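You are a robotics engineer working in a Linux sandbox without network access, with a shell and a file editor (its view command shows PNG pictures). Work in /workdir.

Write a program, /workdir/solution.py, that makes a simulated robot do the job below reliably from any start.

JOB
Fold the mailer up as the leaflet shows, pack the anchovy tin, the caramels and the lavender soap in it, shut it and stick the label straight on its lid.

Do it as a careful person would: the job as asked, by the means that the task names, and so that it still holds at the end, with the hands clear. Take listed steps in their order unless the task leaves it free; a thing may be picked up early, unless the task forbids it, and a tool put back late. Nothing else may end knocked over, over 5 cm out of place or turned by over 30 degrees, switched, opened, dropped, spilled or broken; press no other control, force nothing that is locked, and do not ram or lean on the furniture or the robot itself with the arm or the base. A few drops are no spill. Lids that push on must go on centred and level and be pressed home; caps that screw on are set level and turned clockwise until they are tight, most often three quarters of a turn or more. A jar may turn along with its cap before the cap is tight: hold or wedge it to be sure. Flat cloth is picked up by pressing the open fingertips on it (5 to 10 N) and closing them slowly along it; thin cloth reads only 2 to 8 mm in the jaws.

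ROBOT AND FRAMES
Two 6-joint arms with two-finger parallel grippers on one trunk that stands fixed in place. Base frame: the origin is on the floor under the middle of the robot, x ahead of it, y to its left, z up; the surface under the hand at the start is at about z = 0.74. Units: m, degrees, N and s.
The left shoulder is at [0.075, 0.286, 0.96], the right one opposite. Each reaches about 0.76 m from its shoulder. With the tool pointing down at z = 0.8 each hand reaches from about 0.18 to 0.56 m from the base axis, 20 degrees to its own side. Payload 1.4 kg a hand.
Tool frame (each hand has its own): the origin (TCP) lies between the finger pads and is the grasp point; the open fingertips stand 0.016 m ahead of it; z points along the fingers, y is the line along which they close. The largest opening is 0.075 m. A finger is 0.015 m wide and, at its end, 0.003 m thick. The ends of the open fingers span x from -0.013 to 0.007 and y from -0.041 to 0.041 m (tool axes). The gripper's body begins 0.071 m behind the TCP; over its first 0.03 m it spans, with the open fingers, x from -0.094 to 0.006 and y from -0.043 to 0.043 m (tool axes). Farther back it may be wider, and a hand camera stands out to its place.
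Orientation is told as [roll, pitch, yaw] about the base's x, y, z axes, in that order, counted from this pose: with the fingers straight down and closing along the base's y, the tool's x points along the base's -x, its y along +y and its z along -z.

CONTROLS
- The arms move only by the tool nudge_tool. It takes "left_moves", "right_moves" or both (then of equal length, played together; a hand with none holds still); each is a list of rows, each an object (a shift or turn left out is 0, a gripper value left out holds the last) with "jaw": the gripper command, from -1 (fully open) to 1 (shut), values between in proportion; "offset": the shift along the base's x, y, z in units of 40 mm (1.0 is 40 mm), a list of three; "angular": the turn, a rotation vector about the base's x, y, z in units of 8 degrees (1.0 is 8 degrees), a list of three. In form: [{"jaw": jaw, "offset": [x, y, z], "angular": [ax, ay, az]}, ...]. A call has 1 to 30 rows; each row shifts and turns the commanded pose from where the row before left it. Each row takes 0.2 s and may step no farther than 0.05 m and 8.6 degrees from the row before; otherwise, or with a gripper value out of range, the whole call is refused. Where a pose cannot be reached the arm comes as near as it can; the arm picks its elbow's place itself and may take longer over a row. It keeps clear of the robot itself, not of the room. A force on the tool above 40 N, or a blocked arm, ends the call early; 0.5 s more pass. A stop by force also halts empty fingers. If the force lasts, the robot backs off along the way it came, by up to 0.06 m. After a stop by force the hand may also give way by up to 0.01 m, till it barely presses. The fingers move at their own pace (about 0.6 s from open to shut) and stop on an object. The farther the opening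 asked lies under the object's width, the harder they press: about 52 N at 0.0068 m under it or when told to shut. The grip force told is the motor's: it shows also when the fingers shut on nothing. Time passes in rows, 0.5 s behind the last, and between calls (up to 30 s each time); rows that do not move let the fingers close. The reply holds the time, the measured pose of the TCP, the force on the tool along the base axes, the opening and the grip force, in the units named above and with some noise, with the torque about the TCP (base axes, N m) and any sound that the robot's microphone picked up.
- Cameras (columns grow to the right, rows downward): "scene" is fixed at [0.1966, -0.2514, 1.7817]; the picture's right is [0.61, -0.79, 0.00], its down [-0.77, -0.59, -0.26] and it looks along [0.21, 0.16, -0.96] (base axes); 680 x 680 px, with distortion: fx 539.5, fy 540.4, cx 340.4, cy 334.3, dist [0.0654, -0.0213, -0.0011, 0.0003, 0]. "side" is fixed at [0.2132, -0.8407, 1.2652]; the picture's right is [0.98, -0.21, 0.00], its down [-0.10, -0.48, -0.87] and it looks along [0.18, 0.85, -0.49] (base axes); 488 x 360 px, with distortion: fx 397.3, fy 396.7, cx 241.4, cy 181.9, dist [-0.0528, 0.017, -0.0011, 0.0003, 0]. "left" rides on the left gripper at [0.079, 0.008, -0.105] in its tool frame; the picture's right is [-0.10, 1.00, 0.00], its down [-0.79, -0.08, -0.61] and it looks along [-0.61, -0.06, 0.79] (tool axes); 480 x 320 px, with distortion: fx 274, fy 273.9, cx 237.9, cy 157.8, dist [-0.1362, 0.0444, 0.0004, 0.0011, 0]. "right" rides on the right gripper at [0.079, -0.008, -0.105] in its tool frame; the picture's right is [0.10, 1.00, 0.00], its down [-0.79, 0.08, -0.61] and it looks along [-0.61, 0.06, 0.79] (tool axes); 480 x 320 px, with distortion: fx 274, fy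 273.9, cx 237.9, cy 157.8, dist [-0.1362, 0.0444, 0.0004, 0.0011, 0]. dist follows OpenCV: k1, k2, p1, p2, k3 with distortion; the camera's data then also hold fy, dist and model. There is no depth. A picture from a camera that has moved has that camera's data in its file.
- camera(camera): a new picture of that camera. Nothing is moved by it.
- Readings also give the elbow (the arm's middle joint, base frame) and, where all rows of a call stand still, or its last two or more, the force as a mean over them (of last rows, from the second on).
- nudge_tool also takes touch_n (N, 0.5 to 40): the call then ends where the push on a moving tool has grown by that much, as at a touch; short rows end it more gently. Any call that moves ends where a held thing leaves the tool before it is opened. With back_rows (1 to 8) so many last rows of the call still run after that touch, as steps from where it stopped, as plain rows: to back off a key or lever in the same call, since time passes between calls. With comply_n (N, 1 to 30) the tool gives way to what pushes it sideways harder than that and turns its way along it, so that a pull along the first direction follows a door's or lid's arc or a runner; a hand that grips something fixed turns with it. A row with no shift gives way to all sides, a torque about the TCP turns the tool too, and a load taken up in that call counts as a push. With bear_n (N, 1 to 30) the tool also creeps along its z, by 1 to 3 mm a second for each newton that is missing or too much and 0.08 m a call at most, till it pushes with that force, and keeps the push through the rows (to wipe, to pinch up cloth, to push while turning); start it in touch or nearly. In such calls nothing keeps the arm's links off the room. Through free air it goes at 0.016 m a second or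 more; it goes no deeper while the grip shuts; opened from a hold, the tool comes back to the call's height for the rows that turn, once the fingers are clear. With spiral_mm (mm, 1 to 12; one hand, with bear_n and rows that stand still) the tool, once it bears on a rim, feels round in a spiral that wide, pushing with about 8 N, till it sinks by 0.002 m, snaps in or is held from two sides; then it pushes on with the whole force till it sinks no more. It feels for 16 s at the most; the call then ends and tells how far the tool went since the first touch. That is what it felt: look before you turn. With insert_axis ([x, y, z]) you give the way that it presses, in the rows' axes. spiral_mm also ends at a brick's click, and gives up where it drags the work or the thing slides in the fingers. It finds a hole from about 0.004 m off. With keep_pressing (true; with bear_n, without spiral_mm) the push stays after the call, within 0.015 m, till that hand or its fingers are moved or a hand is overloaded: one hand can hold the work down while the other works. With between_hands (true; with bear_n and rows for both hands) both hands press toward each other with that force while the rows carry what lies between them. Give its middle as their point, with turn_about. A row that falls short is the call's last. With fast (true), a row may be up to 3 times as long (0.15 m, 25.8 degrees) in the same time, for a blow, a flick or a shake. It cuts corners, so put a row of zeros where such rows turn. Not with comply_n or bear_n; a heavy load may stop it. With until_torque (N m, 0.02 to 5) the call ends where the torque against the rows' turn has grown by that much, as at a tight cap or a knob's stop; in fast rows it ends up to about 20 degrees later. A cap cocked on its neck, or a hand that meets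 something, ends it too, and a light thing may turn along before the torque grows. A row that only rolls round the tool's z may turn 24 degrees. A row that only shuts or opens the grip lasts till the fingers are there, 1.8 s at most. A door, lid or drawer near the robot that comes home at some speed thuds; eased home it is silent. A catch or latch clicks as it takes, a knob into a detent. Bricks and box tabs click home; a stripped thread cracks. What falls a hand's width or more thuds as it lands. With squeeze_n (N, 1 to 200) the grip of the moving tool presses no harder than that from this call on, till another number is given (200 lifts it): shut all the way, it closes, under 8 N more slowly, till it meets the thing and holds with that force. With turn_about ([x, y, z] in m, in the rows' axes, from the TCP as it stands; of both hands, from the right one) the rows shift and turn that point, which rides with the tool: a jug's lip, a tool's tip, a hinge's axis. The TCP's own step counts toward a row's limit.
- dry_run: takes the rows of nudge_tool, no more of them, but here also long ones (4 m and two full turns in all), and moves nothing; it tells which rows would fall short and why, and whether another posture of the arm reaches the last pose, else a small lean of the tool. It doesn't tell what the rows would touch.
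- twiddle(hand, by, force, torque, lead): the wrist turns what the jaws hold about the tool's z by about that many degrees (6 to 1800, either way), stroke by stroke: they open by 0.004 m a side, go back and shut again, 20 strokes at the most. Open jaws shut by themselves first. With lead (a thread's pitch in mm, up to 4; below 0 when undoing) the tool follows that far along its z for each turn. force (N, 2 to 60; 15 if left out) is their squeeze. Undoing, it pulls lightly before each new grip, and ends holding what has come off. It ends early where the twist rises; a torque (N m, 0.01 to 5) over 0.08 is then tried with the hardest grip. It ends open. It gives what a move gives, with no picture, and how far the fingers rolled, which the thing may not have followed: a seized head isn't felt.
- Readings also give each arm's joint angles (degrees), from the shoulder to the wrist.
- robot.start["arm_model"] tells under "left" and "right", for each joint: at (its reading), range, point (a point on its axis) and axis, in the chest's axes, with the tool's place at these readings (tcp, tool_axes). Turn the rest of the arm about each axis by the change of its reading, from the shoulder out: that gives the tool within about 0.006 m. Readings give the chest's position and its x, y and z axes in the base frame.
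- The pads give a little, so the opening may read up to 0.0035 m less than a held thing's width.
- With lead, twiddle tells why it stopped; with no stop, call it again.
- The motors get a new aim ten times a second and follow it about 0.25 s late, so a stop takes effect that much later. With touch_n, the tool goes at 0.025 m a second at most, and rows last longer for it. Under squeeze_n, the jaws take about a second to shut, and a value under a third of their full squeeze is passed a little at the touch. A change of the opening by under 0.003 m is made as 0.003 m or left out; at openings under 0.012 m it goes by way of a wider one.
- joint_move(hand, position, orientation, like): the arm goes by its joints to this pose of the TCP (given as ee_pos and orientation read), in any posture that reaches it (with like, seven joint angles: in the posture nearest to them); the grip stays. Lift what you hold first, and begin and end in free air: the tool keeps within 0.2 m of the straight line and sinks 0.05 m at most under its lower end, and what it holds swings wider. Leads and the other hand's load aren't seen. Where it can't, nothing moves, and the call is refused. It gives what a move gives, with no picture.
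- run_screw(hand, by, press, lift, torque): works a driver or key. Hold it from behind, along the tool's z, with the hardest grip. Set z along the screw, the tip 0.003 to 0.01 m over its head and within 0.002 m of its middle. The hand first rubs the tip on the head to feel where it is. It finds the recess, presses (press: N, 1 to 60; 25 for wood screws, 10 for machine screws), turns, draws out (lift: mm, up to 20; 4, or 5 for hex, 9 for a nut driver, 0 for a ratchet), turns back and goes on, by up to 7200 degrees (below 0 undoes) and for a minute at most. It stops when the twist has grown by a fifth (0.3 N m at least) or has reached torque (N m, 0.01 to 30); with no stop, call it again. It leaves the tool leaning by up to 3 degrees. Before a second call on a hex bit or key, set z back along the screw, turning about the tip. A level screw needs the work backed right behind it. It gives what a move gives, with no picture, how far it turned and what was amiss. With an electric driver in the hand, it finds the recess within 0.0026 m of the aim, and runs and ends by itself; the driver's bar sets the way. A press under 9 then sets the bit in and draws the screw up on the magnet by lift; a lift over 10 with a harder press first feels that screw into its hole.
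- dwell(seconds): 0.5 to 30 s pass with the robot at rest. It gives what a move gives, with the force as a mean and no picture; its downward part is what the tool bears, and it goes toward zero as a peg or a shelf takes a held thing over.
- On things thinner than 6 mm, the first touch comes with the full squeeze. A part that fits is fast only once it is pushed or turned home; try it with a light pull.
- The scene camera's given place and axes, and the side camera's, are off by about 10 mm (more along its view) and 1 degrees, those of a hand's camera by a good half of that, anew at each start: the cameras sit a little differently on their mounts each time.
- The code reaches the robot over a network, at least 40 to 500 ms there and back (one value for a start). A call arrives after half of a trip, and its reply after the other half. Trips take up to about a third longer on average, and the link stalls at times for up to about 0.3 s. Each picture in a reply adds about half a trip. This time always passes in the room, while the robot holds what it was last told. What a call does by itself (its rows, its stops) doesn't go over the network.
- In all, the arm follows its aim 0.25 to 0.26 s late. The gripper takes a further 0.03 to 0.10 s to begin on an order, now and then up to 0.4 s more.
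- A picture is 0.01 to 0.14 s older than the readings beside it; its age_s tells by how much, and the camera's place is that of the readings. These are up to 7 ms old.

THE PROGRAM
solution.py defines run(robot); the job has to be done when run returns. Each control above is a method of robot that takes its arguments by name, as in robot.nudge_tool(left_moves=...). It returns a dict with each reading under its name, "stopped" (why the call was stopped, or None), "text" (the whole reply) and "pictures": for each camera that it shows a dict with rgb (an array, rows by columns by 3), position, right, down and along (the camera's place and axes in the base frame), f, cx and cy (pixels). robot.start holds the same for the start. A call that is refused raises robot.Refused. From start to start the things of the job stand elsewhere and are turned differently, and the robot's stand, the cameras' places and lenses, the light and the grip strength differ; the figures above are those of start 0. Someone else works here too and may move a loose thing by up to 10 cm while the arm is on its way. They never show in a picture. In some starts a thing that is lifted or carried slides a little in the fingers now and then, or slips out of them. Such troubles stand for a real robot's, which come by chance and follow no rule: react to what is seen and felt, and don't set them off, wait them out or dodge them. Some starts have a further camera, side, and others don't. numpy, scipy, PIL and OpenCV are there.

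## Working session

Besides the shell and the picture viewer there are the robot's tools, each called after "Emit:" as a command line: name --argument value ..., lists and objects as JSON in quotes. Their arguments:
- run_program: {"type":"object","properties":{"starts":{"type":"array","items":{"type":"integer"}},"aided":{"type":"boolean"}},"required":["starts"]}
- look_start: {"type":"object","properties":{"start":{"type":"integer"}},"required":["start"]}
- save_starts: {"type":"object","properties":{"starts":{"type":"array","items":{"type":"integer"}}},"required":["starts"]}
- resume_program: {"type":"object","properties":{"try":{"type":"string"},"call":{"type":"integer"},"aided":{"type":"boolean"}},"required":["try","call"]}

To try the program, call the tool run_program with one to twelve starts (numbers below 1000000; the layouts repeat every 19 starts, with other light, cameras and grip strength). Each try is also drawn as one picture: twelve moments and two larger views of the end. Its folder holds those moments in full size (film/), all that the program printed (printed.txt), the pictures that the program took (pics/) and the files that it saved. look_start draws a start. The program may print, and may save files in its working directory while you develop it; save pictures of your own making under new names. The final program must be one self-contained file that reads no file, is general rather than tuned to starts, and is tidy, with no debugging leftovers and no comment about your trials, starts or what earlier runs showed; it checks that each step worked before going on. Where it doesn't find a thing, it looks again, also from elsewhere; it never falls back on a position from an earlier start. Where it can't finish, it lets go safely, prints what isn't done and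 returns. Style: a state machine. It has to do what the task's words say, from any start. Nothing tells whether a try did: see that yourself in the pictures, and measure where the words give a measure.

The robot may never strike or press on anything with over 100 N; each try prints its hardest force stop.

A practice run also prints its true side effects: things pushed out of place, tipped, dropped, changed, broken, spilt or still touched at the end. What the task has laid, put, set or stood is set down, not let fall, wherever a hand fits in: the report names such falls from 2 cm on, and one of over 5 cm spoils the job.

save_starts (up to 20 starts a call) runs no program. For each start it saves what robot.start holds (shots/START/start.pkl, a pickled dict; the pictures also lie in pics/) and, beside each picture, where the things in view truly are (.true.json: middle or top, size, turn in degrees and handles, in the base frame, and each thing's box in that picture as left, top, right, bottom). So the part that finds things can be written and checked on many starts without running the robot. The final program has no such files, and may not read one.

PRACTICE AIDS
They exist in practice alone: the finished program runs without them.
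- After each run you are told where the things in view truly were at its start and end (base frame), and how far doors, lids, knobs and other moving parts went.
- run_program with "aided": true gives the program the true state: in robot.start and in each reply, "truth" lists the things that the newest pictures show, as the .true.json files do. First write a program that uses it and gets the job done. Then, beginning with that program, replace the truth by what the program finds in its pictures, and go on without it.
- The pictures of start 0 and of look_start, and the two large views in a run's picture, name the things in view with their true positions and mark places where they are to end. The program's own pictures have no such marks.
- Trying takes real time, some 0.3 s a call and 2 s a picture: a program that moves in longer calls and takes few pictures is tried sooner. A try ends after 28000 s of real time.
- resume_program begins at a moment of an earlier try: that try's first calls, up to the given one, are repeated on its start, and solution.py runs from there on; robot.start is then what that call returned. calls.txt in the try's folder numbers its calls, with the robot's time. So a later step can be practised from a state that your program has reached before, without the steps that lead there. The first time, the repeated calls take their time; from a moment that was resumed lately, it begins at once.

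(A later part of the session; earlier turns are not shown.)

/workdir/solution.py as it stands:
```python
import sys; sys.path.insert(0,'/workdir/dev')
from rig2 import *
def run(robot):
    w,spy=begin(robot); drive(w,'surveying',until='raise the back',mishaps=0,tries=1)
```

Emit:
run_program --starts '[353,352,345]' --aided true

```text
start 353: the program ran to its end; ended at 410 s after 243 calls; force stops 0; side effects: none; picture: runs/120_start353/film.png
truly, at the start (base frame, m): mailer middle [0.373, 0.103, 0.741], turned -38.0 degrees; anchovy tin middle [0.471, 0.585, 0.749], turned -140.0 degrees; mailer inside top [0.376, 0.106, 0.743], turned -38.0 degrees; caramels middle [0.285, 0.364, 0.749], turned 105.0 degrees; lavender soap middle [0.427, -0.344, 0.749], turned -38.0 degrees; label middle [0.627, -0.211, 0.815], turned -119.0 degrees; mailer left back ear middle [0.332, 0.248, 0.741], turned to 0.0 degrees (shut 90.0, open 0.0); mailer left wall top middle [0.243, 0.204, 0.741], turned to 0.0 degrees (shut 90.0, open 0.0); mailer left outer wall middle [0.27, 0.183, 0.741], turned to -0.0 degrees (shut 90.0, open 0.0); mailer left inner wall middle [0.216, 0.225, 0.741], turned to 0.0 degrees (shut 90.0, open 0.0); mailer left lid wing middle [0.396, 0.313, 0.741], turned to 0.0 degrees (shut 90.0, open 0.0); mailer back wall middle [0.429, 0.175, 0.741], turned to -0.0 degrees (shut 90.0, open 0.0); mailer left front ear middle [0.223, 0.107, 0.741], turned to -0.0 degrees (shut 90.0, open 0.0); mailer lid middle [0.483, 0.245, 0.741], turned to -0.0 degrees (shut 90.0, open 0.0); mailer front wall middle [0.318, 0.032, 0.741], turned to 0.0 degrees (shut 90.0, open 0.0); mailer tuck flap middle [0.535, 0.313, 0.741], turned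 to -0.0 degrees (shut 90.0, open 0.0)
truly, at the end (base frame, m): mailer middle [0.391, 0.104, 0.741], turned -51.0 degrees; anchovy tin middle [0.471, 0.585, 0.749], turned -140.0 degrees; mailer inside top [0.394, 0.106, 0.743], turned -51.0 degrees; caramels middle [0.275, 0.532, 0.749], turned 107.0 degrees; lavender soap middle [0.427, -0.344, 0.749], turned -38.0 degrees; label middle [0.627, -0.211, 0.815], turned -119.0 degrees; mailer left lid wing middle [0.447, 0.292, 0.805], turned to 0.1 degrees (shut 90.0, open 0.0); mailer left back ear middle [0.38, 0.251, 0.758], turned to 1.2 degrees (shut 90.0, open 0.0); mailer left inner wall middle [0.265, 0.258, 0.742], turned to -0.0 degrees (shut 90.0, open 0.0); mailer left wall top middle [0.287, 0.232, 0.742], turned to -0.0 degrees (shut 90.0, open 0.0); mailer left outer wall middle [0.309, 0.205, 0.742], turned to 0.1 degrees (shut 90.0, open 0.0); mailer right front ear middle [0.398, -0.047, 0.742], turned to -0.0 degrees (shut 90.0, open 0.0); mailer front wall middle [0.32, 0.047, 0.742], turned to 1.1 degrees (shut 90.0, open 0.0); mailer lid middle [0.516, 0.205, 0.804], turned to 0.0 degrees (shut 90.0, open 0.0); mailer left front ear middle [0.245, 0.142, 0.742], turned to 0.0 degrees (shut 90.0, open 0.0); mailer back wall middle [0.458, 0.158, 0.758], turned to 31.4 degrees (shut 90.0, open 0.0)
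truly, parts that move: mailer left back ear turns from 90 (shut) to 0 (open) degrees: 0 at the start, -1.7 to 1.3 on the way, 1.2 at the end; mailer left wall top turns from 90 (shut) to 0 (open) degrees: 0 at the start, 0 to 0 on the way, -0 at the end; mailer left outer wall turns from 90 (shut) to 0 (open) degrees: -0 at the start, -0 to 3.1 on the way, 0.1 at the end; mailer left inner wall turns from 90 (shut) to 0 (open) degrees: 0 at the start, 0 to 0 on the way, -0 at the end; mailer left lid wing turns from 90 (shut) to 0 (open) degrees: 0 at the start, 0 to 0.1 on the way, 0.1 at the end; mailer back wall turns from 90 (shut) to 0 (open) degrees: -0 at the start, -0 to 69.2 on the way, 31.4 at the end; mailer left front ear turns from 90 (shut) to 0 (open) degrees: -0 at the start, -0 to -0 on the way, 0 at the end; mailer lid turns from 90 (shut) to 0 (open) degrees: -0 at the start, -0 to 0.5 on the way, 0 at the end

start 352: the program ran to its end; ended at 300 s after 200 calls; force stops 0; side effects: none; picture: runs/120_start352/film.png
truly, at the start (base frame, m): mailer middle [0.378, 0.157, 0.741], turned -87.0 degrees; anchovy tin middle [0.54, 0.411, 0.749], turned -138.0 degrees; mailer inside top [0.382, 0.158, 0.743], turned -87.0 degrees; caramels middle [0.525, 0.599, 0.749], turned 34.0 degrees; lavender soap middle [0.454, -0.16, 0.749], turned 96.0 degrees; label middle [0.571, -0.074, 0.815], turned -104.0 degrees; mailer left front ear middle [0.282, 0.273, 0.741], turned to -0.0 degrees (shut 90.0, open 0.0); mailer left outer wall middle [0.37, 0.287, 0.741], turned to -0.0 degrees (shut 90.0, open 0.0); mailer left wall top middle [0.368, 0.322, 0.741], turned to 0.0 degrees (shut 90.0, open 0.0); mailer left inner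 wall middle [0.366, 0.356, 0.741], turned to 0.0 degrees (shut 90.0, open 0.0); mailer front wall middle [0.288, 0.152, 0.741], turned to 0.0 degrees (shut 90.0, open 0.0); mailer left back ear middle [0.46, 0.284, 0.741], turned to 0.0 degrees (shut 90.0, open 0.0); mailer back wall middle [0.469, 0.163, 0.741], turned to -0.0 degrees (shut 90.0, open 0.0); mailer right front ear middle [0.296, 0.031, 0.741], turned to -0.0 degrees (shut 90.0, open 0.0); mailer left lid wing middle [0.551, 0.278, 0.741], turned to 0.0 degrees (shut 90.0, open 0.0); mailer right outer wall middle [0.386, 0.028, 0.741], turned to -0.0 degrees (shut 90.0, open 0.0)
truly, at the end (base frame, m): mailer middle [0.368, 0.177, 0.742], turned -59.0 degrees; anchovy tin middle [0.397, 0.6, 0.749], turned -138.0 degrees; mailer inside top [0.372, 0.179, 0.743], turned -59.0 degrees; caramels middle [0.525, 0.599, 0.749], turned 34.0 degrees; lavender soap middle [0.454, -0.16, 0.749], turned 96.0 degrees; label middle [0.571, -0.074, 0.815], turned -104.0 degrees; mailer left inner wall middle [0.265, 0.347, 0.743], turned to -0.0 degrees (shut 90.0, open 0.0); mailer left lid wing middle [0.448, 0.355, 0.808], turned to 0.1 degrees (shut 90.0, open 0.0); mailer right front ear middle [0.36, 0.03, 0.759], turned to 0.0 degrees (shut 90.0, open 0.0); mailer left back ear middle [0.377, 0.324, 0.758], turned to 0.0 degrees (shut 90.0, open 0.0); mailer left wall top middle [0.282, 0.318, 0.742], turned to -0.0 degrees (shut 90.0, open 0.0); mailer left outer wall middle [0.301, 0.288, 0.742], turned to 0.8 degrees (shut 90.0, open 0.0); mailer left front ear middle [0.234, 0.237, 0.759], turned to 0.0 degrees (shut 90.0, open 0.0); mailer right inner wall middle [0.472, 0.007, 0.743], turned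 to 0.0 degrees (shut 90.0, open 0.0); mailer right wall top middle [0.454, 0.036, 0.742], turned to -0.0 degrees (shut 90.0, open 0.0); mailer front wall middle [0.296, 0.133, 0.76], turned to 36.5 degrees (shut 90.0, open 0.0)
truly, parts that move: mailer left front ear turns from 90 (shut) to 0 (open) degrees: -0 at the start, -0 to -0 on the way, 0 at the end; mailer left outer wall turns from 90 (shut) to 0 (open) degrees: -0 at the start, -0 to 2.8 on the way, 0.8 at the end; mailer left wall top turns from 90 (shut) to 0 (open) degrees: 0 at the start, 0 to 0 on the way, -0 at the end; mailer left inner wall turns from 90 (shut) to 0 (open) degrees: 0 at the start, 0 to 0 on the way, -0 at the end; mailer front wall turns from 90 (shut) to 0 (open) degrees: 0 at the start, -0.2 to 68.4 on the way, 36.5 at the end; mailer left back ear turns from 90 (shut) to 0 (open) degrees: 0 at the start, 0 to 0.2 on the way, 0 at the end; mailer back wall turns from 90 (shut) to 0 (open) degrees: -0 at the start, -0 to 70.3 on the way, 32.9 at the end; mailer right front ear turns from 90 (shut) to 0 (open) degrees: -0 at the start, -0 to -0 on the way, 0 at the end

start 345: the program ran to its end; ended at 492 s after 327 calls; force stops 0; side effects: none; picture: runs/120_start345/film.png
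truly, at the start (base frame, m): mailer middle [0.393, -0.038, 0.741], turned 59.0 degrees; anchovy tin middle [0.454, 0.213, 0.749], turned 57.0 degrees; mailer inside top [0.389, -0.035, 0.743], turned 59.0 degrees; caramels middle [0.236, 0.249, 0.749], turned 161.0 degrees; lavender soap middle [0.434, -0.362, 0.749], turned -96.0 degrees; label middle [0.518, -0.377, 0.815], turned -102.0 degrees; mailer left front ear middle [0.407, -0.187, 0.741], turned to -0.0 degrees (shut 90.0, open 0.0); mailer right back ear middle [0.379, 0.112, 0.741], turned to 0.0 degrees (shut 90.0, open 0.0); mailer right lid wing middle [0.295, 0.15, 0.741], turned to 0.0 degrees (shut 90.0, open 0.0); mailer left wall top middle [0.308, -0.179, 0.741], turned to 0.0 degrees (shut 90.0, open 0.0); mailer left outer wall middle [0.326, -0.149, 0.741], turned to -0.0 degrees (shut 90.0, open 0.0); mailer left inner wall middle [0.29, -0.208, 0.741], turned to 0.0 degrees (shut 90.0, open 0.0); mailer back wall middle [0.315, 0.009, 0.741], turned to -0.0 degrees (shut 90.0, open 0.0); mailer lid middle [0.239, 0.055, 0.741], turned to -0.0 degrees (shut 90.0, open 0.0); mailer right outer wall middle [0.46, 0.074, 0.741], turned to -0.0 degrees (shut 90.0, open 0.0); mailer right wall top middle [0.478, 0.104, 0.741], turned to 0.0 degrees (shut 90.0, open 0.0)
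truly, at the end (base frame, m): mailer middle [0.417, 0.098, 0.742], turned -35.0 degrees; anchovy tin middle [0.354, 0.553, 0.749], turned 57.0 degrees; mailer inside top [0.419, 0.101, 0.743], turned -35.0 degrees; caramels middle [0.503, 0.601, 0.749], turned 159.0 degrees; lavender soap middle [0.434, -0.362, 0.749], turned -96.0 degrees; label middle [0.518, -0.377, 0.815], turned -102.0 degrees; mailer left lid wing middle [0.417, 0.293, 0.806], turned to 0.1 degrees (shut 90.0, open 0.0); mailer left back ear middle [0.365, 0.236, 0.758], turned to 0.0 degrees (shut 90.0, open 0.0); mailer tuck flap middle [0.549, 0.289, 0.851], turned to 0.0 degrees (shut 90.0, open 0.0); mailer lid middle [0.508, 0.23, 0.806], turned to 0.4 degrees (shut 90.0, open 0.0); mailer right front ear middle [0.469, -0.039, 0.76], turned to 0.0 degrees (shut 90.0, open 0.0); mailer left inner wall middle [0.253, 0.211, 0.743], turned to -0.0 degrees (shut 90.0, open 0.0); mailer left wall top middle [0.281, 0.191, 0.742], turned to -0.0 degrees (shut 90.0, open 0.0); mailer front wall middle [0.369, 0.029, 0.761], turned to 37.5 degrees (shut 90.0, open 0.0); mailer left outer wall middle [0.31, 0.172, 0.742], turned to 0.7 degrees (shut 90.0, open 0.0); mailer back wall middle [0.465, 0.168, 0.758], turned to 32.1 degrees (shut 90.0, open 0.0)
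truly, parts that move: mailer left front ear turns from 90 (shut) to 0 (open) degrees: -0 at the start, -0 to -0 on the way, 0 at the end; mailer right back ear turns from 90 (shut) to 0 (open) degrees: 0 at the start, 0 to 0.4 on the way, 0.4 at the end; mailer right lid wing turns from 90 (shut) to 0 (open) degrees: 0 at the start, 0 to 0.3 on the way, 0.3 at the end; mailer left wall top turns from 90 (shut) to 0 (open) degrees: 0 at the start, 0 to 0 on the way, -0 at the end; mailer left outer wall turns from 90 (shut) to 0 (open) degrees: -0 at the start, -0 to 2.9 on the way, 0.7 at the end; mailer left inner wall turns from 90 (shut) to 0 (open) degrees: 0 at the start, 0 to 0 on the way, -0 at the end; mailer back wall turns from 90 (shut) to 0 (open) degrees: -0 at the start, -0 to 68.6 on the way, 32.1 at the end; mailer lid turns from 90 (shut) to 0 (open) degrees: -0 at the start, -0 to 0.4 on the way, 0.4 at the end
```

```bash
cd /workdir; cp /tmp/sol_119.py solution.py; awk '/== crease the front/{f=1} f' runs/120_start353/trace.txt | grep -v -E "locate|search|scan|case|room" | cut -c1-150 | head -110
```

```text
  [168] == crease the front and back walls ('right',)
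276 s: crease the front and back walls
  [173] SEE mailer  375 99 y37.4 err 0 4 0.4 1.3s
  [178] SEE mailer  376 99 y37.4 err 1 4 0.4 0.2s
  [184] down r [-132.2  -36.2    0.1] miss [ 3.4  0.2 -0.1] felt [ 0.4 -0.  -3.3]
  [186] edge r [-118.2  -34.7    0.6] miss [-2.6 -1.3 -0.5] felt [ 8.1 -0.1 -3.6]
  [188] swing 4 force 0.5 r [-118.4  -35.     4.9] miss [-2.2 -1.   6.1] felt [ 7.7 -0.4  2.7]
  [189] swing 15 force 2.0 r [-113.8  -35.2   40.6] miss [-1.2 -0.8  6.1] felt [ 8.1 -0.3  2. ]
  [190] swing 26 force 2.0 r [-103.4  -35.6   71. ] miss [ 0.8 -0.4  9.4] felt [ 7.9 -0.4  1.7]
  [191] swing 38 force 2.0 r [-78.2 -36.3 113.4] miss [-5.3  0.3 -2.3] felt [ 6.8 -0.  -3.7]
  [193] swing 29 force 0.0 r [-99.  -36.6  80.1] miss [-0.4  0.6  6.4] felt [ 7.  -0.1 -2.2]
  [194] swing 19 force 0.0 r [-109.1  -36.9   54.1] miss [-2.   0.9  5.6] felt [ 7.3 -0.  -0.8]
  [195] swing 10 force 0.0 r [-113.6  -36.8   36.2] miss [-4.7  0.8 -4.9] felt [ 7.7  0.3 -3.8]
  [199] SEE mailer  377 98 y37.9 err 0 3 -0.1 B=10(10) 0.2s
  [199] SEE mailer  377 98 y37.9 err 0 3 -0.1 0.2s
  [203] swing 17 force 1.0 r [-101.   -26.6   39.8] miss [-5.5 -2.2 -3.1] felt [ 2.4 -0.3 -0.6]
  [204] swing 25 force 0.8 r [-91.3 -27.   62.6] miss [-6.7 -1.9 -2.7] felt [ 1.2 -0.5  0.4]
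  [205] swing 32 force 0.5 r [-80.  -27.3  82.1] miss [-6.3 -1.6 -0.3] felt [-0.3 -0.7  1.6]
  [206] swing 40 force 0.3 r [-70.3 -28.   99.9] miss [-1.4 -0.9  2. ] felt [-0.4 -0.6  2.1]
  [207] swing 48 force 0.4 r [-56.8 -28.1 118.1] miss [ 2.2 -0.8  1.7] felt [ 0.3 -0.2  1.6]
  [208] swing 56 force 0.5 r [-40.2 -28.  131.8] miss [ 5.  -0.9  3.2] felt [ 0.3 -0.4  1.9]
  [209] swing 64 force 0.8 r [-16.7 -28.4 146.2] miss [ 3.  -0.4  1.3] felt [ 0.6 -0.2  0.9]
  [210] swing 72 force 1.0 r [  4.6 -28.7 155.5] miss [ 2.6 -0.1  0.8] felt [ 1.1 -0.1  0.5]
  [211] held r [  5.1 -28.7 155.8] miss [ 2.1 -0.2  0.4] felt [ 1.3  0.  -0. ]
  [217] tipped r [-122.6  -24.     1.2] miss [15.3 -0.6  2.9] felt [ 1.1 -0.2 -0.1]
  [218] pressed r [-85.7 -21.8  15.8] miss [-16.5  -3.6 -10.1] felt [ 2.3 -0.4  0.9]
  [219] swing 35 force 3.0 r [-71.9 -19.7  32.3] miss [-27.2  -5.8 -21.3] felt [ 1.9 -0.3 -1.3]
  [220] swing 40 force 0.0 r [-92.4 -24.2  23.9] miss [-3.  -1.3 -7.8] felt [ 1.3  0.1 -1.9]
  [221] swing 46 force 0.0 r [-94.7 -25.1  25.1] miss [ 2.6 -1.1 -2.7] felt [ 0.3 -0.2  1.1]
  [222] swing 52 force 0.0 r [-95.9 -25.6  27.4] miss [ 7.3 -1.7  1.6] felt [ 0.3 -0.5  1.7]
  [223] swing 52 force 1.0 r [-91.6 -25.7  32. ] miss [ 3.  -1.5 -2.9] felt [ 1.7 -0.  -0. ]
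  [225] swing 58 force 1.1 r [-82.8 -24.6  40.2] miss [-1.9 -3.7 -4.8] felt [ 0.2 -0.6  1.9]
  [226] swing 64 force 0.7 r [-80.2 -26.8  45.6] miss [-0.2 -2.7 -4.5] felt [ 0.6 -0.3  0.1]
  [227] swing 70 force 0.5 r [-80.8 -27.6  47.9] miss [ 4.1 -2.9 -2. ] felt [ 0.1 -0.6  2. ]
  [228] swing 76 force 0.8 r [-73.4 -27.8  50.5] miss [ 1.5 -2.6 -3. ] felt [ 0.3 -0.5  1.1]
  [229] held r [-73.9 -28.4  50.4] miss [ 2.  -2.1 -2.9] felt [ 0.6 -0.3  0.7]
  [243] SEE mailer  391 107 y39.1 err 0 3 0.1 F=43(1) B=32(31) 2.8s
  [243] SEE mailer  391 107 y39.1 err 0 3 0.1 F=1(1) 0.4s
  [243] SEE mailer UNSEEN 377 98 y37.9 err -14 -6 -1.1 F=44(1) B=42(31) 2.8s
  [243] SEE mailer UNSEEN 377 98 y37.9 err -14 -6 -1.1 F=16(1) B=0(31) 1.9s
  [243] SEE mailer UNSEEN 377 98 y37.9 err -14 -6 -1.1 F=0(1) B=33(31) 2.6s
  [243] SEE mailer  391 107 y39.1 err 0 3 0.1 B=0(31) 2.0s
  [243] SEE mailer  391 107 y39.2 err 0 3 0.2 B=0(31) T=84 LBE=16(1) LW=16(0) RBE=19 RW=41 2.0s
  [243] SEE mailer  391 107 y39.1 err 0 3 0.1 B=32(31) T=0 LBE=0(1) LW=0(0) RBE=0 RW=0 0.4s
  [243] SEE mailer  391 107 y39.1 err 0 3 0.1 0.4s
  [243] SEE mailer UNSEEN 377 98 y37.9 err -14 -6 -1.1 F=38(1) B=10(31) 2.1s
  [243] SEE mailer UNSEEN 377 98 y37.9 err -14 -6 -1.1 F=16(1) B=0(31) 2.0s
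  [243] SEE mailer  390 106 y39.2 err -1 2 0.2 F=9(1) B=31(31) 1.9s
  [243] SEE mailer  391 107 y39.2 err -0 3 0.2 F=1(1) 0.4s
  [243] SEE mailer  391 107 y39.1 err 0 3 0.1 B=0(31) 2.0s
  [243] SEE mailer  391 107 y39.1 err 0 3 0.1 B=0(31) 1.8s
  [243] SEE mailer  391 107 y39.2 err 0 3 0.2 B=0(31) T=84 LBE=27(1) LW=16(0) RBE=18 RW=41 2.0s
  [243] SEE mailer  391 107 y39.1 err 0 3 0.1 B=16(31) T=0 LBE=0(1) LW=0(0) RBE=0 RW=0 2.0s
  [243] SEE mailer  391 107 y39.1 err 0 3 0.1 B=32(31) 0.3s
--- snapshot at call 243
END arranging 243 579s 11:07 BW=31 | 391 104 741 y39 t0
cpu 103s mem 259MB
```

```bash
cd /workdir; for s in 352 345; do echo == $s; awk '/== crease the front/{f=1} f' runs/120_start$s/trace.txt | grep -v -E "locate|search|scan|case|room" | cut -c1-130 | head -42; done; grep -n -B3 -A3 "^[0-9]* 3[0-9][0-9]\.[0-9] s" runs/119_start352/calls.txt | head -5; cat runs/119_start352/printed.txt | head -5
```

```text
== 352
  [122] == crease the front and back walls ('right',)
186 s: crease the front and back walls
  [127] SEE mailer  353 179 y31.7 err -12 3 0.7 0.2s
  [132] SEE mailer  354 179 y31.7 err -11 3 0.7 0.1s
  [137] down r [-135.8  -35.4    0.7] miss [ 7.  -0.6 -0.7] felt [ 0.8 -0.3 -3.5]
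  [139] edge r [-116.8  -34.     1.1] miss [-4.  -2.  -0.4] felt [ 7.6 -0.1 -2.9]
  [141] swing 4 force 0.5 r [-116.4  -34.4    3.4] miss [-4.2 -1.6  8.3] felt [ 6.8 -0.5  3.9]
  [142] swing 15 force 2.0 r [-112.3  -35.    39.3] miss [-2.7 -1.   8. ] felt [ 7.5 -0.3  2.9]
  [143] swing 26 force 2.0 r [-101.7  -35.3   72.3] miss [-0.8 -0.7  8.8] felt [ 7.5 -0.3  1.2]
  [144] swing 38 force 2.0 r [-80.3 -35.6 109.7] miss [-3.3 -0.4  2. ] felt [ 6.4 -0.3 -1.8]
  [146] swing 29 force 0.0 r [-100.6  -37.2   76. ] miss [ 1.2  1.2 11.2] felt [ 7.3  0.1 -1.3]
  [147] swing 19 force 0.0 r [-108.7  -37.    54.1] miss [-2.4  1.   6.2] felt [ 7.3  0.1 -0.9]
  [148] swing 10 force 0.0 r [-113.8  -36.9   31.8] miss [-4.6  0.9  0.1] felt [ 7.4  0.2 -1.2]
  [152] SEE mailer  355 178 y32.0 err -12 2 0.0 B=9(9) 0.1s
  [152] SEE mailer  355 178 y32.0 err -12 2 0.0 0.1s
  [156] swing 15 force 1.0 r [-98.9 -24.   35.2] miss [-9.2 -4.9 -4.2] felt [ 0.8 -1.   1.7]
  [157] swing 22 force 0.7 r [-92.1 -24.1  55. ] miss [-9.  -4.8 -2.6] felt [ 0.2 -1.2  1.8]
  [158] swing 29 force 0.4 r [-86.2 -25.1  70.8] miss [-5.5 -3.7  1.9] felt [-0.8 -1.4  2.7]
  [159] swing 36 force 0.3 r [-79.5 -26.2  86.8] miss [-0.2 -2.7  4.8] felt [-0.6 -1.2  2.7]
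  [160] swing 43 force 0.5 r [-69.8 -26.5 103.9] miss [ 4.3 -2.4  5.1] felt [-0.1 -1.   2.3]
  [161] swing 43 force 0.9 r [-68.4 -26.8 105.5] miss [ 2.9 -2.1  3.4] felt [ 1.  -0.4  1.3]
  [162] swing 51 force 1.1 r [-51.7 -26.5 122.4] miss [ 2.4 -2.4  2. ] felt [ 0.4 -0.6  1.8]
  [163] swing 58 force 1.2 r [-30.2 -26.6 138.1] miss [-1.  -2.3 -0.4] felt [ 0.7 -0.4  1. ]
  [164] swing 65 force 1.2 r [-12.2 -26.5 147.8] miss [ 0.5 -2.4  0.8] felt [ 0.4 -0.6  1.3]
  [165] swing 72 force 1.2 r [  6.7 -26.7 155.2] miss [ 0.5 -2.2  1.1] felt [ 0.2 -0.7  1.5]
  [166] held r [  7.2 -26.6 155.4] miss [-0.  -2.2  0.9] felt [ 0.2 -0.7  1.4]
  [172] tipped r [-108.3  -24.7    2.5] miss [1.  0.1 1.6] felt [-0.2 -0.1  0.6]
  [173] pressed r [-102.5  -26.8    3. ] miss [0.2 1.3 2.7] felt [ 3.4 -0.2  2.1]
  [174] swing 35 force 3.0 r [-101.2  -25.9    6. ] miss [2.2 0.5 5.1] felt [ 2.5 -0.7  3.7]
  [175] swing 40 force 3.8 r [-100.5  -25.6    9. ] miss [5.1 0.2 7. ] felt [ 3.  -0.7  4.2]
  [176] swing 40 force 5.1 r [-99.9 -25.6   9.9] miss [4.5 0.1 6.1] felt [ 4.2 -0.5  4.6]
  [177] swing 40 force 6.2 r [-99.4 -25.7  11. ] miss [4.  0.3 5. ] felt [ 5.5 -0.2  4.6]
  [178] swing 46 force 7.2 r [-95.5 -25.8  18.3] miss [ 3.4 -0.4  4.1] felt [ 6.  -0.2  4.9]
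  [179] swing 52 force 8.0 r [-84.1 -25.4  31.4] miss [-4.6 -1.9 -2.4] felt [ 5.7 -0.3  4.7]
  [181] swing 58 force 3.5 r [-82.  -25.7  34.9] miss [-2.6 -2.7  0.5] felt [ 1.4 -0.8  3.5]
  [182] swing 64 force 3.3 r [-80.2 -25.6  39.7] miss [-0.3 -3.8  1.4] felt [ 1.3 -1.2  3.6]
  [183] swing 70 force 3.3 r [-76.2 -26.3  43.5] miss [-0.5 -4.2  2.4] felt [ 1.3 -1.3  3.9]
  [184] swing 76 force 3.4 r [-72.5 -26.3  45.2] miss [ 0.6 -4.2  2.3] felt [ 2.  -1.2  3.1]
  [185] held r [-71.9 -26.3  45.5] miss [-0.  -4.2  2. ] felt [ 2.1 -1.1  2.9]
  [200] SEE mailer  356 180 y32.0 err -12 3 1.0 F=37(36) B=33(33) 0.3s
  [200] SEE mailer  356 180 y32.0 err -12 3 1.0 0.3s
--- snapshot at call 200
== 345
  [244] == crease the front and back walls ('right',)
357 s: crease the front and back walls
  [249] SEE mailer  389 98 y54.8 err -24 2 -0.2 0.2s
  [254] SEE mailer  389 98 y54.9 err -24 2 -0.1 0.2s
  [259] down r [-139.   -34.7   -0.3] miss [10.2 -1.3  0.3] felt [ 1.2 -0.1 -3.6]
  [261] edge r [-116.8  -36.2    0.9] miss [-4.   0.2 -1.2] felt [ 7.7 -0.1 -3.6]
  [264] down r [-133.6  -34.6   -0.1] miss [ 4.8 -1.4  0.1] felt [ 0.4 -0.2 -3.1]
  [266] edge r [-116.9  -35.1    0.4] miss [-3.9 -0.9 -0.5] felt [ 7.8 -0.3 -5. ]
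  [268] swing 4 force 0.5 r [-117.2  -35.5    7.9] miss [-3.4 -0.5  3. ] felt [ 7.4 -0.1  1.2]
  [269] swing 15 force 2.0 r [-112.   -35.9   44.3] miss [-3.  -0.1  2.2] felt [ 7.7 -0.1  0.8]
  [270] swing 26 force 2.0 r [-99.4 -36.5  76.1] miss [-3.1  0.5  4.1] felt [7.2 0.  0.1]
  [271] swing 38 force 2.0 r [-79.7 -36.4 108.6] miss [-3.8  0.4  2.3] felt [ 6.4  0.1 -1.9]
  [273] swing 29 force 0.0 r [-95.4 -36.4  83.6] miss [-4.   0.4  2.7] felt [ 6.6 -0.  -3.1]
  [274] swing 19 force 0.0 r [-107.2  -37.2   55.3] miss [-3.9  1.2  4.2] felt [ 6.9  0.1 -0.9]
  [275] swing 10 force 0.0 r [-112.2  -36.7   32.9] miss [-6.1  0.7 -1.8] felt [ 7.6 -0.1 -2.1]
  [279] SEE mailer  391 98 y55.5 err -25 1 0.5 B=9(9) 0.2s
  [279] SEE mailer  391 98 y55.5 err -25 1 0.5 0.2s
  [283] swing 15 force 1.0 r [-102.3  -33.    33.2] miss [-5.7  4.1 -2. ] felt [ 2.6  0.6 -1.6]
  [284] swing 22 force 0.8 r [-94.7 -32.9  54.4] miss [-6.4  4.  -1.8] felt [ 2.2  0.5 -1.7]
  [285] swing 29 force 0.6 r [-86.1 -33.1  71.7] miss [-5.5  4.2  1.2] felt [ 0.2  0.6 -0. ]
  [286] swing 36 force 0.5 r [-78.9 -32.1  88.6] miss [-0.7  3.2  3.1] felt [ 1.   0.5 -0.3]
  [287] swing 43 force 0.6 r [-67.3 -31.3 104. ] miss [1.9 2.4 5. ] felt [ 0.6  0.4 -0. ]
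  [288] swing 51 force 0.9 r [-50.6 -31.4 120.9] miss [1.5 2.5 3.5] felt [ 1.   0.4 -0.1]
  [289] swing 58 force 1.1 r [-33.3 -31.5 134.8] miss [2.1 2.6 2.9] felt [ 1.1  0.4 -0.2]
  [290] swing 65 force 1.2 r [-13.  -31.9 146.6] miss [1.4 3.  2. ] felt [ 2.   0.4 -0.7]
  [291] swing 72 force 1.3 r [  5.7 -32.3 154.6] miss [1.5 3.4 1.7] felt [ 1.1  0.5 -0.1]
  [292] held r [  5.9 -32.3 154.7] miss [1.3 3.5 1.6] felt [1.1 0.5 0.2]
  [298] tipped r [-110.6  -22.3    1.3] miss [ 3.2 -2.2  2.8] felt [ 0.2 -0.3  0.5]
  [299] pressed r [-108.5  -22.9    2.1] miss [ 6.2 -2.5  3.6] felt [ 4.9 -0.2 -0.4]
  [300] swing 35 force 3.0 r [-107.5  -23.3    5.5] miss [ 8.4 -2.2  5.6] felt [ 4.7 -0.1  0.3]
  [301] swing 35 force 4.4 r [-107.4  -23.3    5.9] miss [ 8.3 -2.1  5.1] felt [ 5.7 -0.1  1.2]
  [302] swing 35 force 5.7 r [-107.3  -23.4    6.2] miss [ 8.2 -2.1  4.8] felt [ 6.4 -0.1  2.6]
  [303] swing 40 force 7.0 r [-106.5  -23.4    8.9] miss [11.1 -2.   7.2] felt [ 6.8 -0.   4.1]
  [304] swing 40 force 8.0 r [-105.7  -23.3   10.7] miss [10.3 -2.1  5.3] felt [ 8.1 -0.1  4.1]
  [305] swing 46 force 8.0 r [-102.6  -23.3   16.9] miss [10.6 -3.   5.5] felt [ 7.6 -0.2  4.9]
  [306] swing 52 force 8.0 r [-91.2 -23.6  31.6] miss [ 2.5 -3.6 -2.6] felt [ 7.9 -0.5  3.3]
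  [308] swing 58 force 3.5 r [-87.1 -23.8  35.5] miss [ 2.5 -4.6 -0.1] felt [ 2.9 -0.6  2.2]
  [309] swing 64 force 3.7 r [-76.8 -25.2  42.5] miss [-3.7 -4.2 -1.4] felt [ 2.7 -0.7  1.8]
  [310] swing 70 force 3.3 r [-75.4 -25.2  43.2] miss [-1.3 -5.4  2.6] felt [ 1.9 -0.9  2.2]
  [311] swing 76 force 3.3 r [-72.7 -24.7  44.2] miss [ 0.8 -5.8  3.3] felt [ 2.7 -0.9  1.3]
  [312] held r [-72.4 -24.8  44.4] miss [ 0.4 -5.7  3.1] felt [ 2.8 -0.9  1.4]
  [327] SEE mailer  393 99 y55.5 err -24 1 0.5 F=38(38) B=33(32) 0.3s
200-200 282.3 s camera
201-201 282.4 s camera
202-202 282.5 s camera
203:203 313.3 s joint_move
204:204 316.3 s nudge_tool
205 s: crease the front and back walls
While working (crease the front and back walls): stopped in row 3 (left hand): the force on the tool passed its limit at 40 N (the readings are from after the stop); the commanded pose is now the measured one
While arranging (crease the front and back walls): the mailer can't be seen
While arranging (crease the front and back walls): the mailer can't be seen
While arranging (crease the front and back walls): the mailer can't be seen
```

```bash
cd /workdir; ls runs/119_start353/pics | grep png | tr '\n' ' ' | cut -c1-1500; echo; sed -n '55,135p' runs/119_start353/calls.txt | tr '\n' ';' | sed 's/nudge_tool/n/g; s/camera/CAM/g'; echo; ls runs/120_start353/pics | grep png | tr '\n' ' ' | cut -c1-1500; cat runs/119_start353/pics/$(ls runs/119_start353/pics | grep json | sed -n 30p); grep -v -E "locate|search" runs/120_start353/trace.txt | sed -n '1,75p' | cut -c1-110
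```

```text
000_left.png 000_right.png 000_scene.png 000_side.png 011_scene.png 012_side.png 013_left.png 014_right.png 015_left.png 018_left.png 021_left.png 023_left.png 026_left.png 028_left.png 031_left.png 033_left.png 036_left.png 040_right.png 043_right.png 045_right.png 048_right.png 050_right.png 053_right.png 055_right.png 058_right.png 060_right.png 069_scene.png 070_side.png 071_left.png 072_right.png 076_scene.png 077_left.png 078_right.png 082_scene.png 083_left.png 084_right.png 112_scene.png 113_side.png 114_right.png 137_scene.png 138_side.png 139_right.png 161_scene.png 162_side.png 163_right.png 175_scene.png 176_side.png 177_left.png 178_right.png 184_scene.png 185_left.png 186_right.png 191_scene.png 192_side.png 195_scene.png 196_side.png 199_scene.png 200_side.png 203_scene.png 204_side.png 205_left.png 206_right.png 216_scene.png 217_left.png 218_right.png 219_scene.png 220_side.png 221_left.png 222_right.png 225_scene.png 226_left.png 227_right.png 251_scene.png 252_side.png 253_right.png 274_scene.png 275_side.png 276_right.png 297_scene.png 298_side.png 299_right.png 310_scene.png 311_side.png 312_left.png 313_right.png 317_scene.png 318_left.png 319_right.png 320_scene.png 321_side.png 322_left.png 323_right.png 326_scene.png 327_left.png 328_right.png 352_scene.png 353_side.png 354_right.png 375_scene.png 376_side.png 377_right.png 398_scene.png 399_side.png 400_right.png 411_scene.png 412_side.png 413_left.png 414_right.png 418_scene.png 419_left.png 420_rig

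55 97.7 s CAM;56 98.2 s CAM;57 98.6 s CAM;58 99.1 s CAM;59 130.2 s joint_move;60 136.5 s n;61 136.8 s CAM;62 137.2 s CAM;63 137.6 s CAM;64 139.9 s joint_move;65 144.3 s n;66 144.6 s CAM;67 145.1 s CAM;68 145.5 s CAM;69 148.0 s n;70 149.4 s n;71 150.8 s n;72 152.5 s n;73 154.1 s n;74 155.7 s n;75 157.5 s n;76 158.9 s n;77 160.3 s n;78 161.7 s n;79 163.3 s n;80 165.1 s n;81 166.5 s n;82 168.1 s n;83 169.5 s n;84 171.1 s n;85 172.9 s n;86 174.4 s n;87 175.8 s n;88 177.2 s n;89 179.4 s n;90 181.7 s n;91 183.1 s n;92 183.3 s CAM;93 183.8 s CAM;94 184.2 s CAM;95 187.1 s n;96 188.7 s n;97 190.5 s n;98 192.1 s n;99 193.5 s n;100 194.9 s n;101 196.5 s n;102 198.3 s n;103 199.7 s n;104 201.1 s n;105 202.5 s n;106 204.1 s n;107 205.9 s n;108 207.3 s n;109 208.7 s n;110 210.1 s n;111 212.4 s n;112 214.6 s n;113 216.0 s n;114 216.3 s CAM;115 216.8 s CAM;116 217.2 s CAM;117 220.1 s n;118 221.7 s n;119 223.5 s n;120 224.9 s n;121 226.4 s n;122 227.8 s n;123 229.4 s n;124 231.2 s n;125 232.6 s n;126 234.0 s n;127 235.4 s n;128 237.0 s n;129 238.8 s n;130 240.2 s n;131 241.6 s n;132 243.2 s n;133 245.4 s n;134 247.7 s n;135 249.1 s n;
000_left.png 000_right.png 000_scene.png 000_side.png 011_scene.png 012_side.png 013_left.png 014_right.png 015_left.png 018_left.png 021_left.png 023_left.png 026_left.png 028_left.png 031_left.png 033_left.png 036_left.png 040_right.png 043_right.png 045_right.png 048_right.png 050_right.png 053_right.png 055_right.png 058_right.png 060_right.png 069_scene.png 070_side.png 071_left.png 072_right.png 073_scene.png 074_side.png 075_left.png 076_right.png 080_left.png 081_scene.png 093_scene.png 094_side.png 095_left.png 096_right.png 105_scene.png 106_left.png 107_right.png 114_scene.png 115_side.png 121_scene.png 122_side.png 125_scene.png 126_side.png 127_left.png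 128_right.png 136_scene.png 137_left.png 138_right.png 143_scene.png 144_side.png 148_scene.png 149_side.png 152_scene.png 153_side.png 154_left.png 155_right.png 162_scene.png 163_left.png 164_right.png 170_scene.png 171_side.png 175_scene.png 176_side.png 179_scene.png 180_side.png 181_left.png 182_right.png 192_scene.png 193_left.png 194_right.png 197_scene.png 198_left.png 199_right.png 220_scene.png 221_side.png 222_right.png 267_scene.png 268_side.png 269_left.png 270_right.png 
{"position": [0.2151, -0.5118, 1.0897], "right": [-0.0442, 0.9982, 0.0412], "down": [0.8142, 0.012, 0.5804], "along": [0.5789, 0.0592, -0.8132], "f": 274.0, "cx": 237.9, "cy": 157.8, "fy": 273.9, "dist": [-0.1362, 0.0444, 0.0004, 0.0011, 0], "model": "radial", "age_s": 0.11}  [12] SEE mailer  374 116 y52.3 err 1 13 0.3 3.7s
  [15] SEE mailer  371 112 y52.2 err -2 9 0.2 0.1s
  [17] SEE mailer  375 113 y52.2 err 2 10 0.2 0.1s
  [19] SEE mailer  351 109 y50.4 err -22 6 -1.6 0.4s
  [21] SEE mailer UNSEEN 351 109 y50.4 err -22 6 -1.6 0.4s
  [23] SEE mailer UNSEEN 351 109 y50.4 err -22 6 -1.6 0.5s
  [25] SEE mailer  371 102 y51.6 err -2 -1 -0.4 0.5s
  [27] SEE mailer  364 117 y52.1 err -9 14 0.1 0.5s
  [29] SEE mailer  368 116 y52.1 err -5 13 0.1 0.1s
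  [34] SEE mailer  367 109 y52.3 err -6 6 0.3 0.1s
  [36] SEE mailer  370 108 y52.6 err -3 5 0.6 0.1s
  [38] SEE mailer  370 109 y52.4 err -3 6 0.4 0.1s
  [40] SEE mailer  370 109 y52.6 err -3 6 0.6 0.1s
  [42] SEE mailer  371 108 y52.5 err -2 5 0.5 0.1s
  [44] SEE mailer  371 108 y52.6 err -2 5 0.6 0.1s
  [46] SEE mailer  371 107 y52.7 err -2 4 0.7 0.1s
  [48] SEE mailer  371 107 y52.6 err -2 4 0.6 0.1s
  [58] SEE mailer  374 108 y52.4 err 1 5 0.4 0.3s
  [58] SEE feeder  624 -203 y-28.6 err -3 8 0.4 1.1s
  [58] SEE anchovy tin  471 590 y40.4 err -0 5 0.4 1.3s
  [58] SEE caramels  287 368 y105.2 err 2 4 0.2 1.3s
  [58] SEE lavender soap  429 -337 y141.0 err 2 7 -1.0 1.3s
--- snapshot at call 58
  [58] rooms [   0.6 -771.1]
  [58] station for 2 steps
  [58] to [380. 100.] 36 in 5
  [58] clearing caramels
  [62] SEE caramels  287 368 y105.3 err 2 4 0.3 0.5s
  [62] drag 1 of 8 room 22
  [63] room l 26
  [66] SEE caramels  279 359 y104.0 err -6 -5 -1.0 0.3s
  [69] lags [-6.1 -6.9]
  [70] lags [3.  3.9]
  [71] lags [0.6 1.5]
  [71] dragged l [270.7 330.6  20.8] miss [ 1.6  0.5 -0.6] felt [ 0.9  0.1 -4.8]
  [79] SEE caramels  279 522 y105.2 err 4 -10 -1.8 0.1s
  [81] room l 81
  [82] hold r 0 of 162 [-102.4 -115.3   17.2] room [46.5 74.5 34.5]
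  [83] room r 49
  [84] hold l 0 of 216 [95.4 87.9 17.2] room [46.6 68.7 34.6]
  [85] room l 50
  [89] SEE mailer  373 107 y52.3 err 0 4 0.3 0.2s
  [91] lags [-13.2  -4.9  -0.2   3.2]
  [92] lags [-6.2 -3.9 -0.8  1.7]
  [93] lags [-3.2 -2.8 -1.2  1.9]
  [94] lags [ 1.5  1.  -1.   1.8]
  [96] SEE mailer  372 101 y41.8 err 1 4 -0.2 0.2s
  [97] lags [-16.2  -1.2   3.2   1.9]
  [98] lags [-6.6 -1.3 -3.1 -0.7]
  [99] lags [ 6.5 -0.7 -0.4  1.1]
  [100] lags [ 8.6 -0.3 -2.2  1.8]
  [103] SEE mailer  363 101 y41.1 err -0 4 0.1 0.2s
  [109] SEE mailer  364 101 y40.8 err 1 4 -0.2 0.2s
  [109] hold l 0 of 216 [89.4 90.  17.2] room [46.6 74.6 34.6]
  [111] room l 50
  [112] hold r 0 of 162 [ -86.6 -132.3   17.2] room [46.5 74.5 34.5]
  [114] room r 49
  [118] SEE mailer  364 101 y40.7 err 1 4 -0.3 0.2s
  [120] lags [-11.3  -2.7  -5.3   1.9]
  [121] lags [-7.5 -2.3 -0.4  1.9]
  [122] lags [-1.7 -0.5 -0.5  1.8]
  [124] SEE mailer  375 98 y38.3 err 1 4 0.3 0.2s
  [125] lags [-13.5  -2.6  -0.3  -0.2]
  [126] lags [-5.5 -1.1 -1.1  1. ]
  [127] lags [-2.2 -0.9 -0.8  1. ]
  [129] SEE mailer  371 99 y39.2 err 1 4 0.2 0.2s
  [135] SEE mailer  371 99 y39.3 err 1 4 0.3 0.3s
  [135] hold l 0 of 216 [87.6 91.4 17.2] room [46.6 74.6 34.6]
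  [137] room l 50
  [138] hold r 0 of 162 [ -85.5 -133.1   17.2] room [46.5 74.5 34.5]
  [140] room r 49
  [144] SEE mailer  371 99 y39.2 err 1 4 0.2 0.2s
  [146] lags [-7.3 -2.4 -3.2 -0.7]
  [147] lags [-4.6 -1.5 -0.9  1. ]
  [148] lags [-3.6 -1.3 -0.9  0.7]
```

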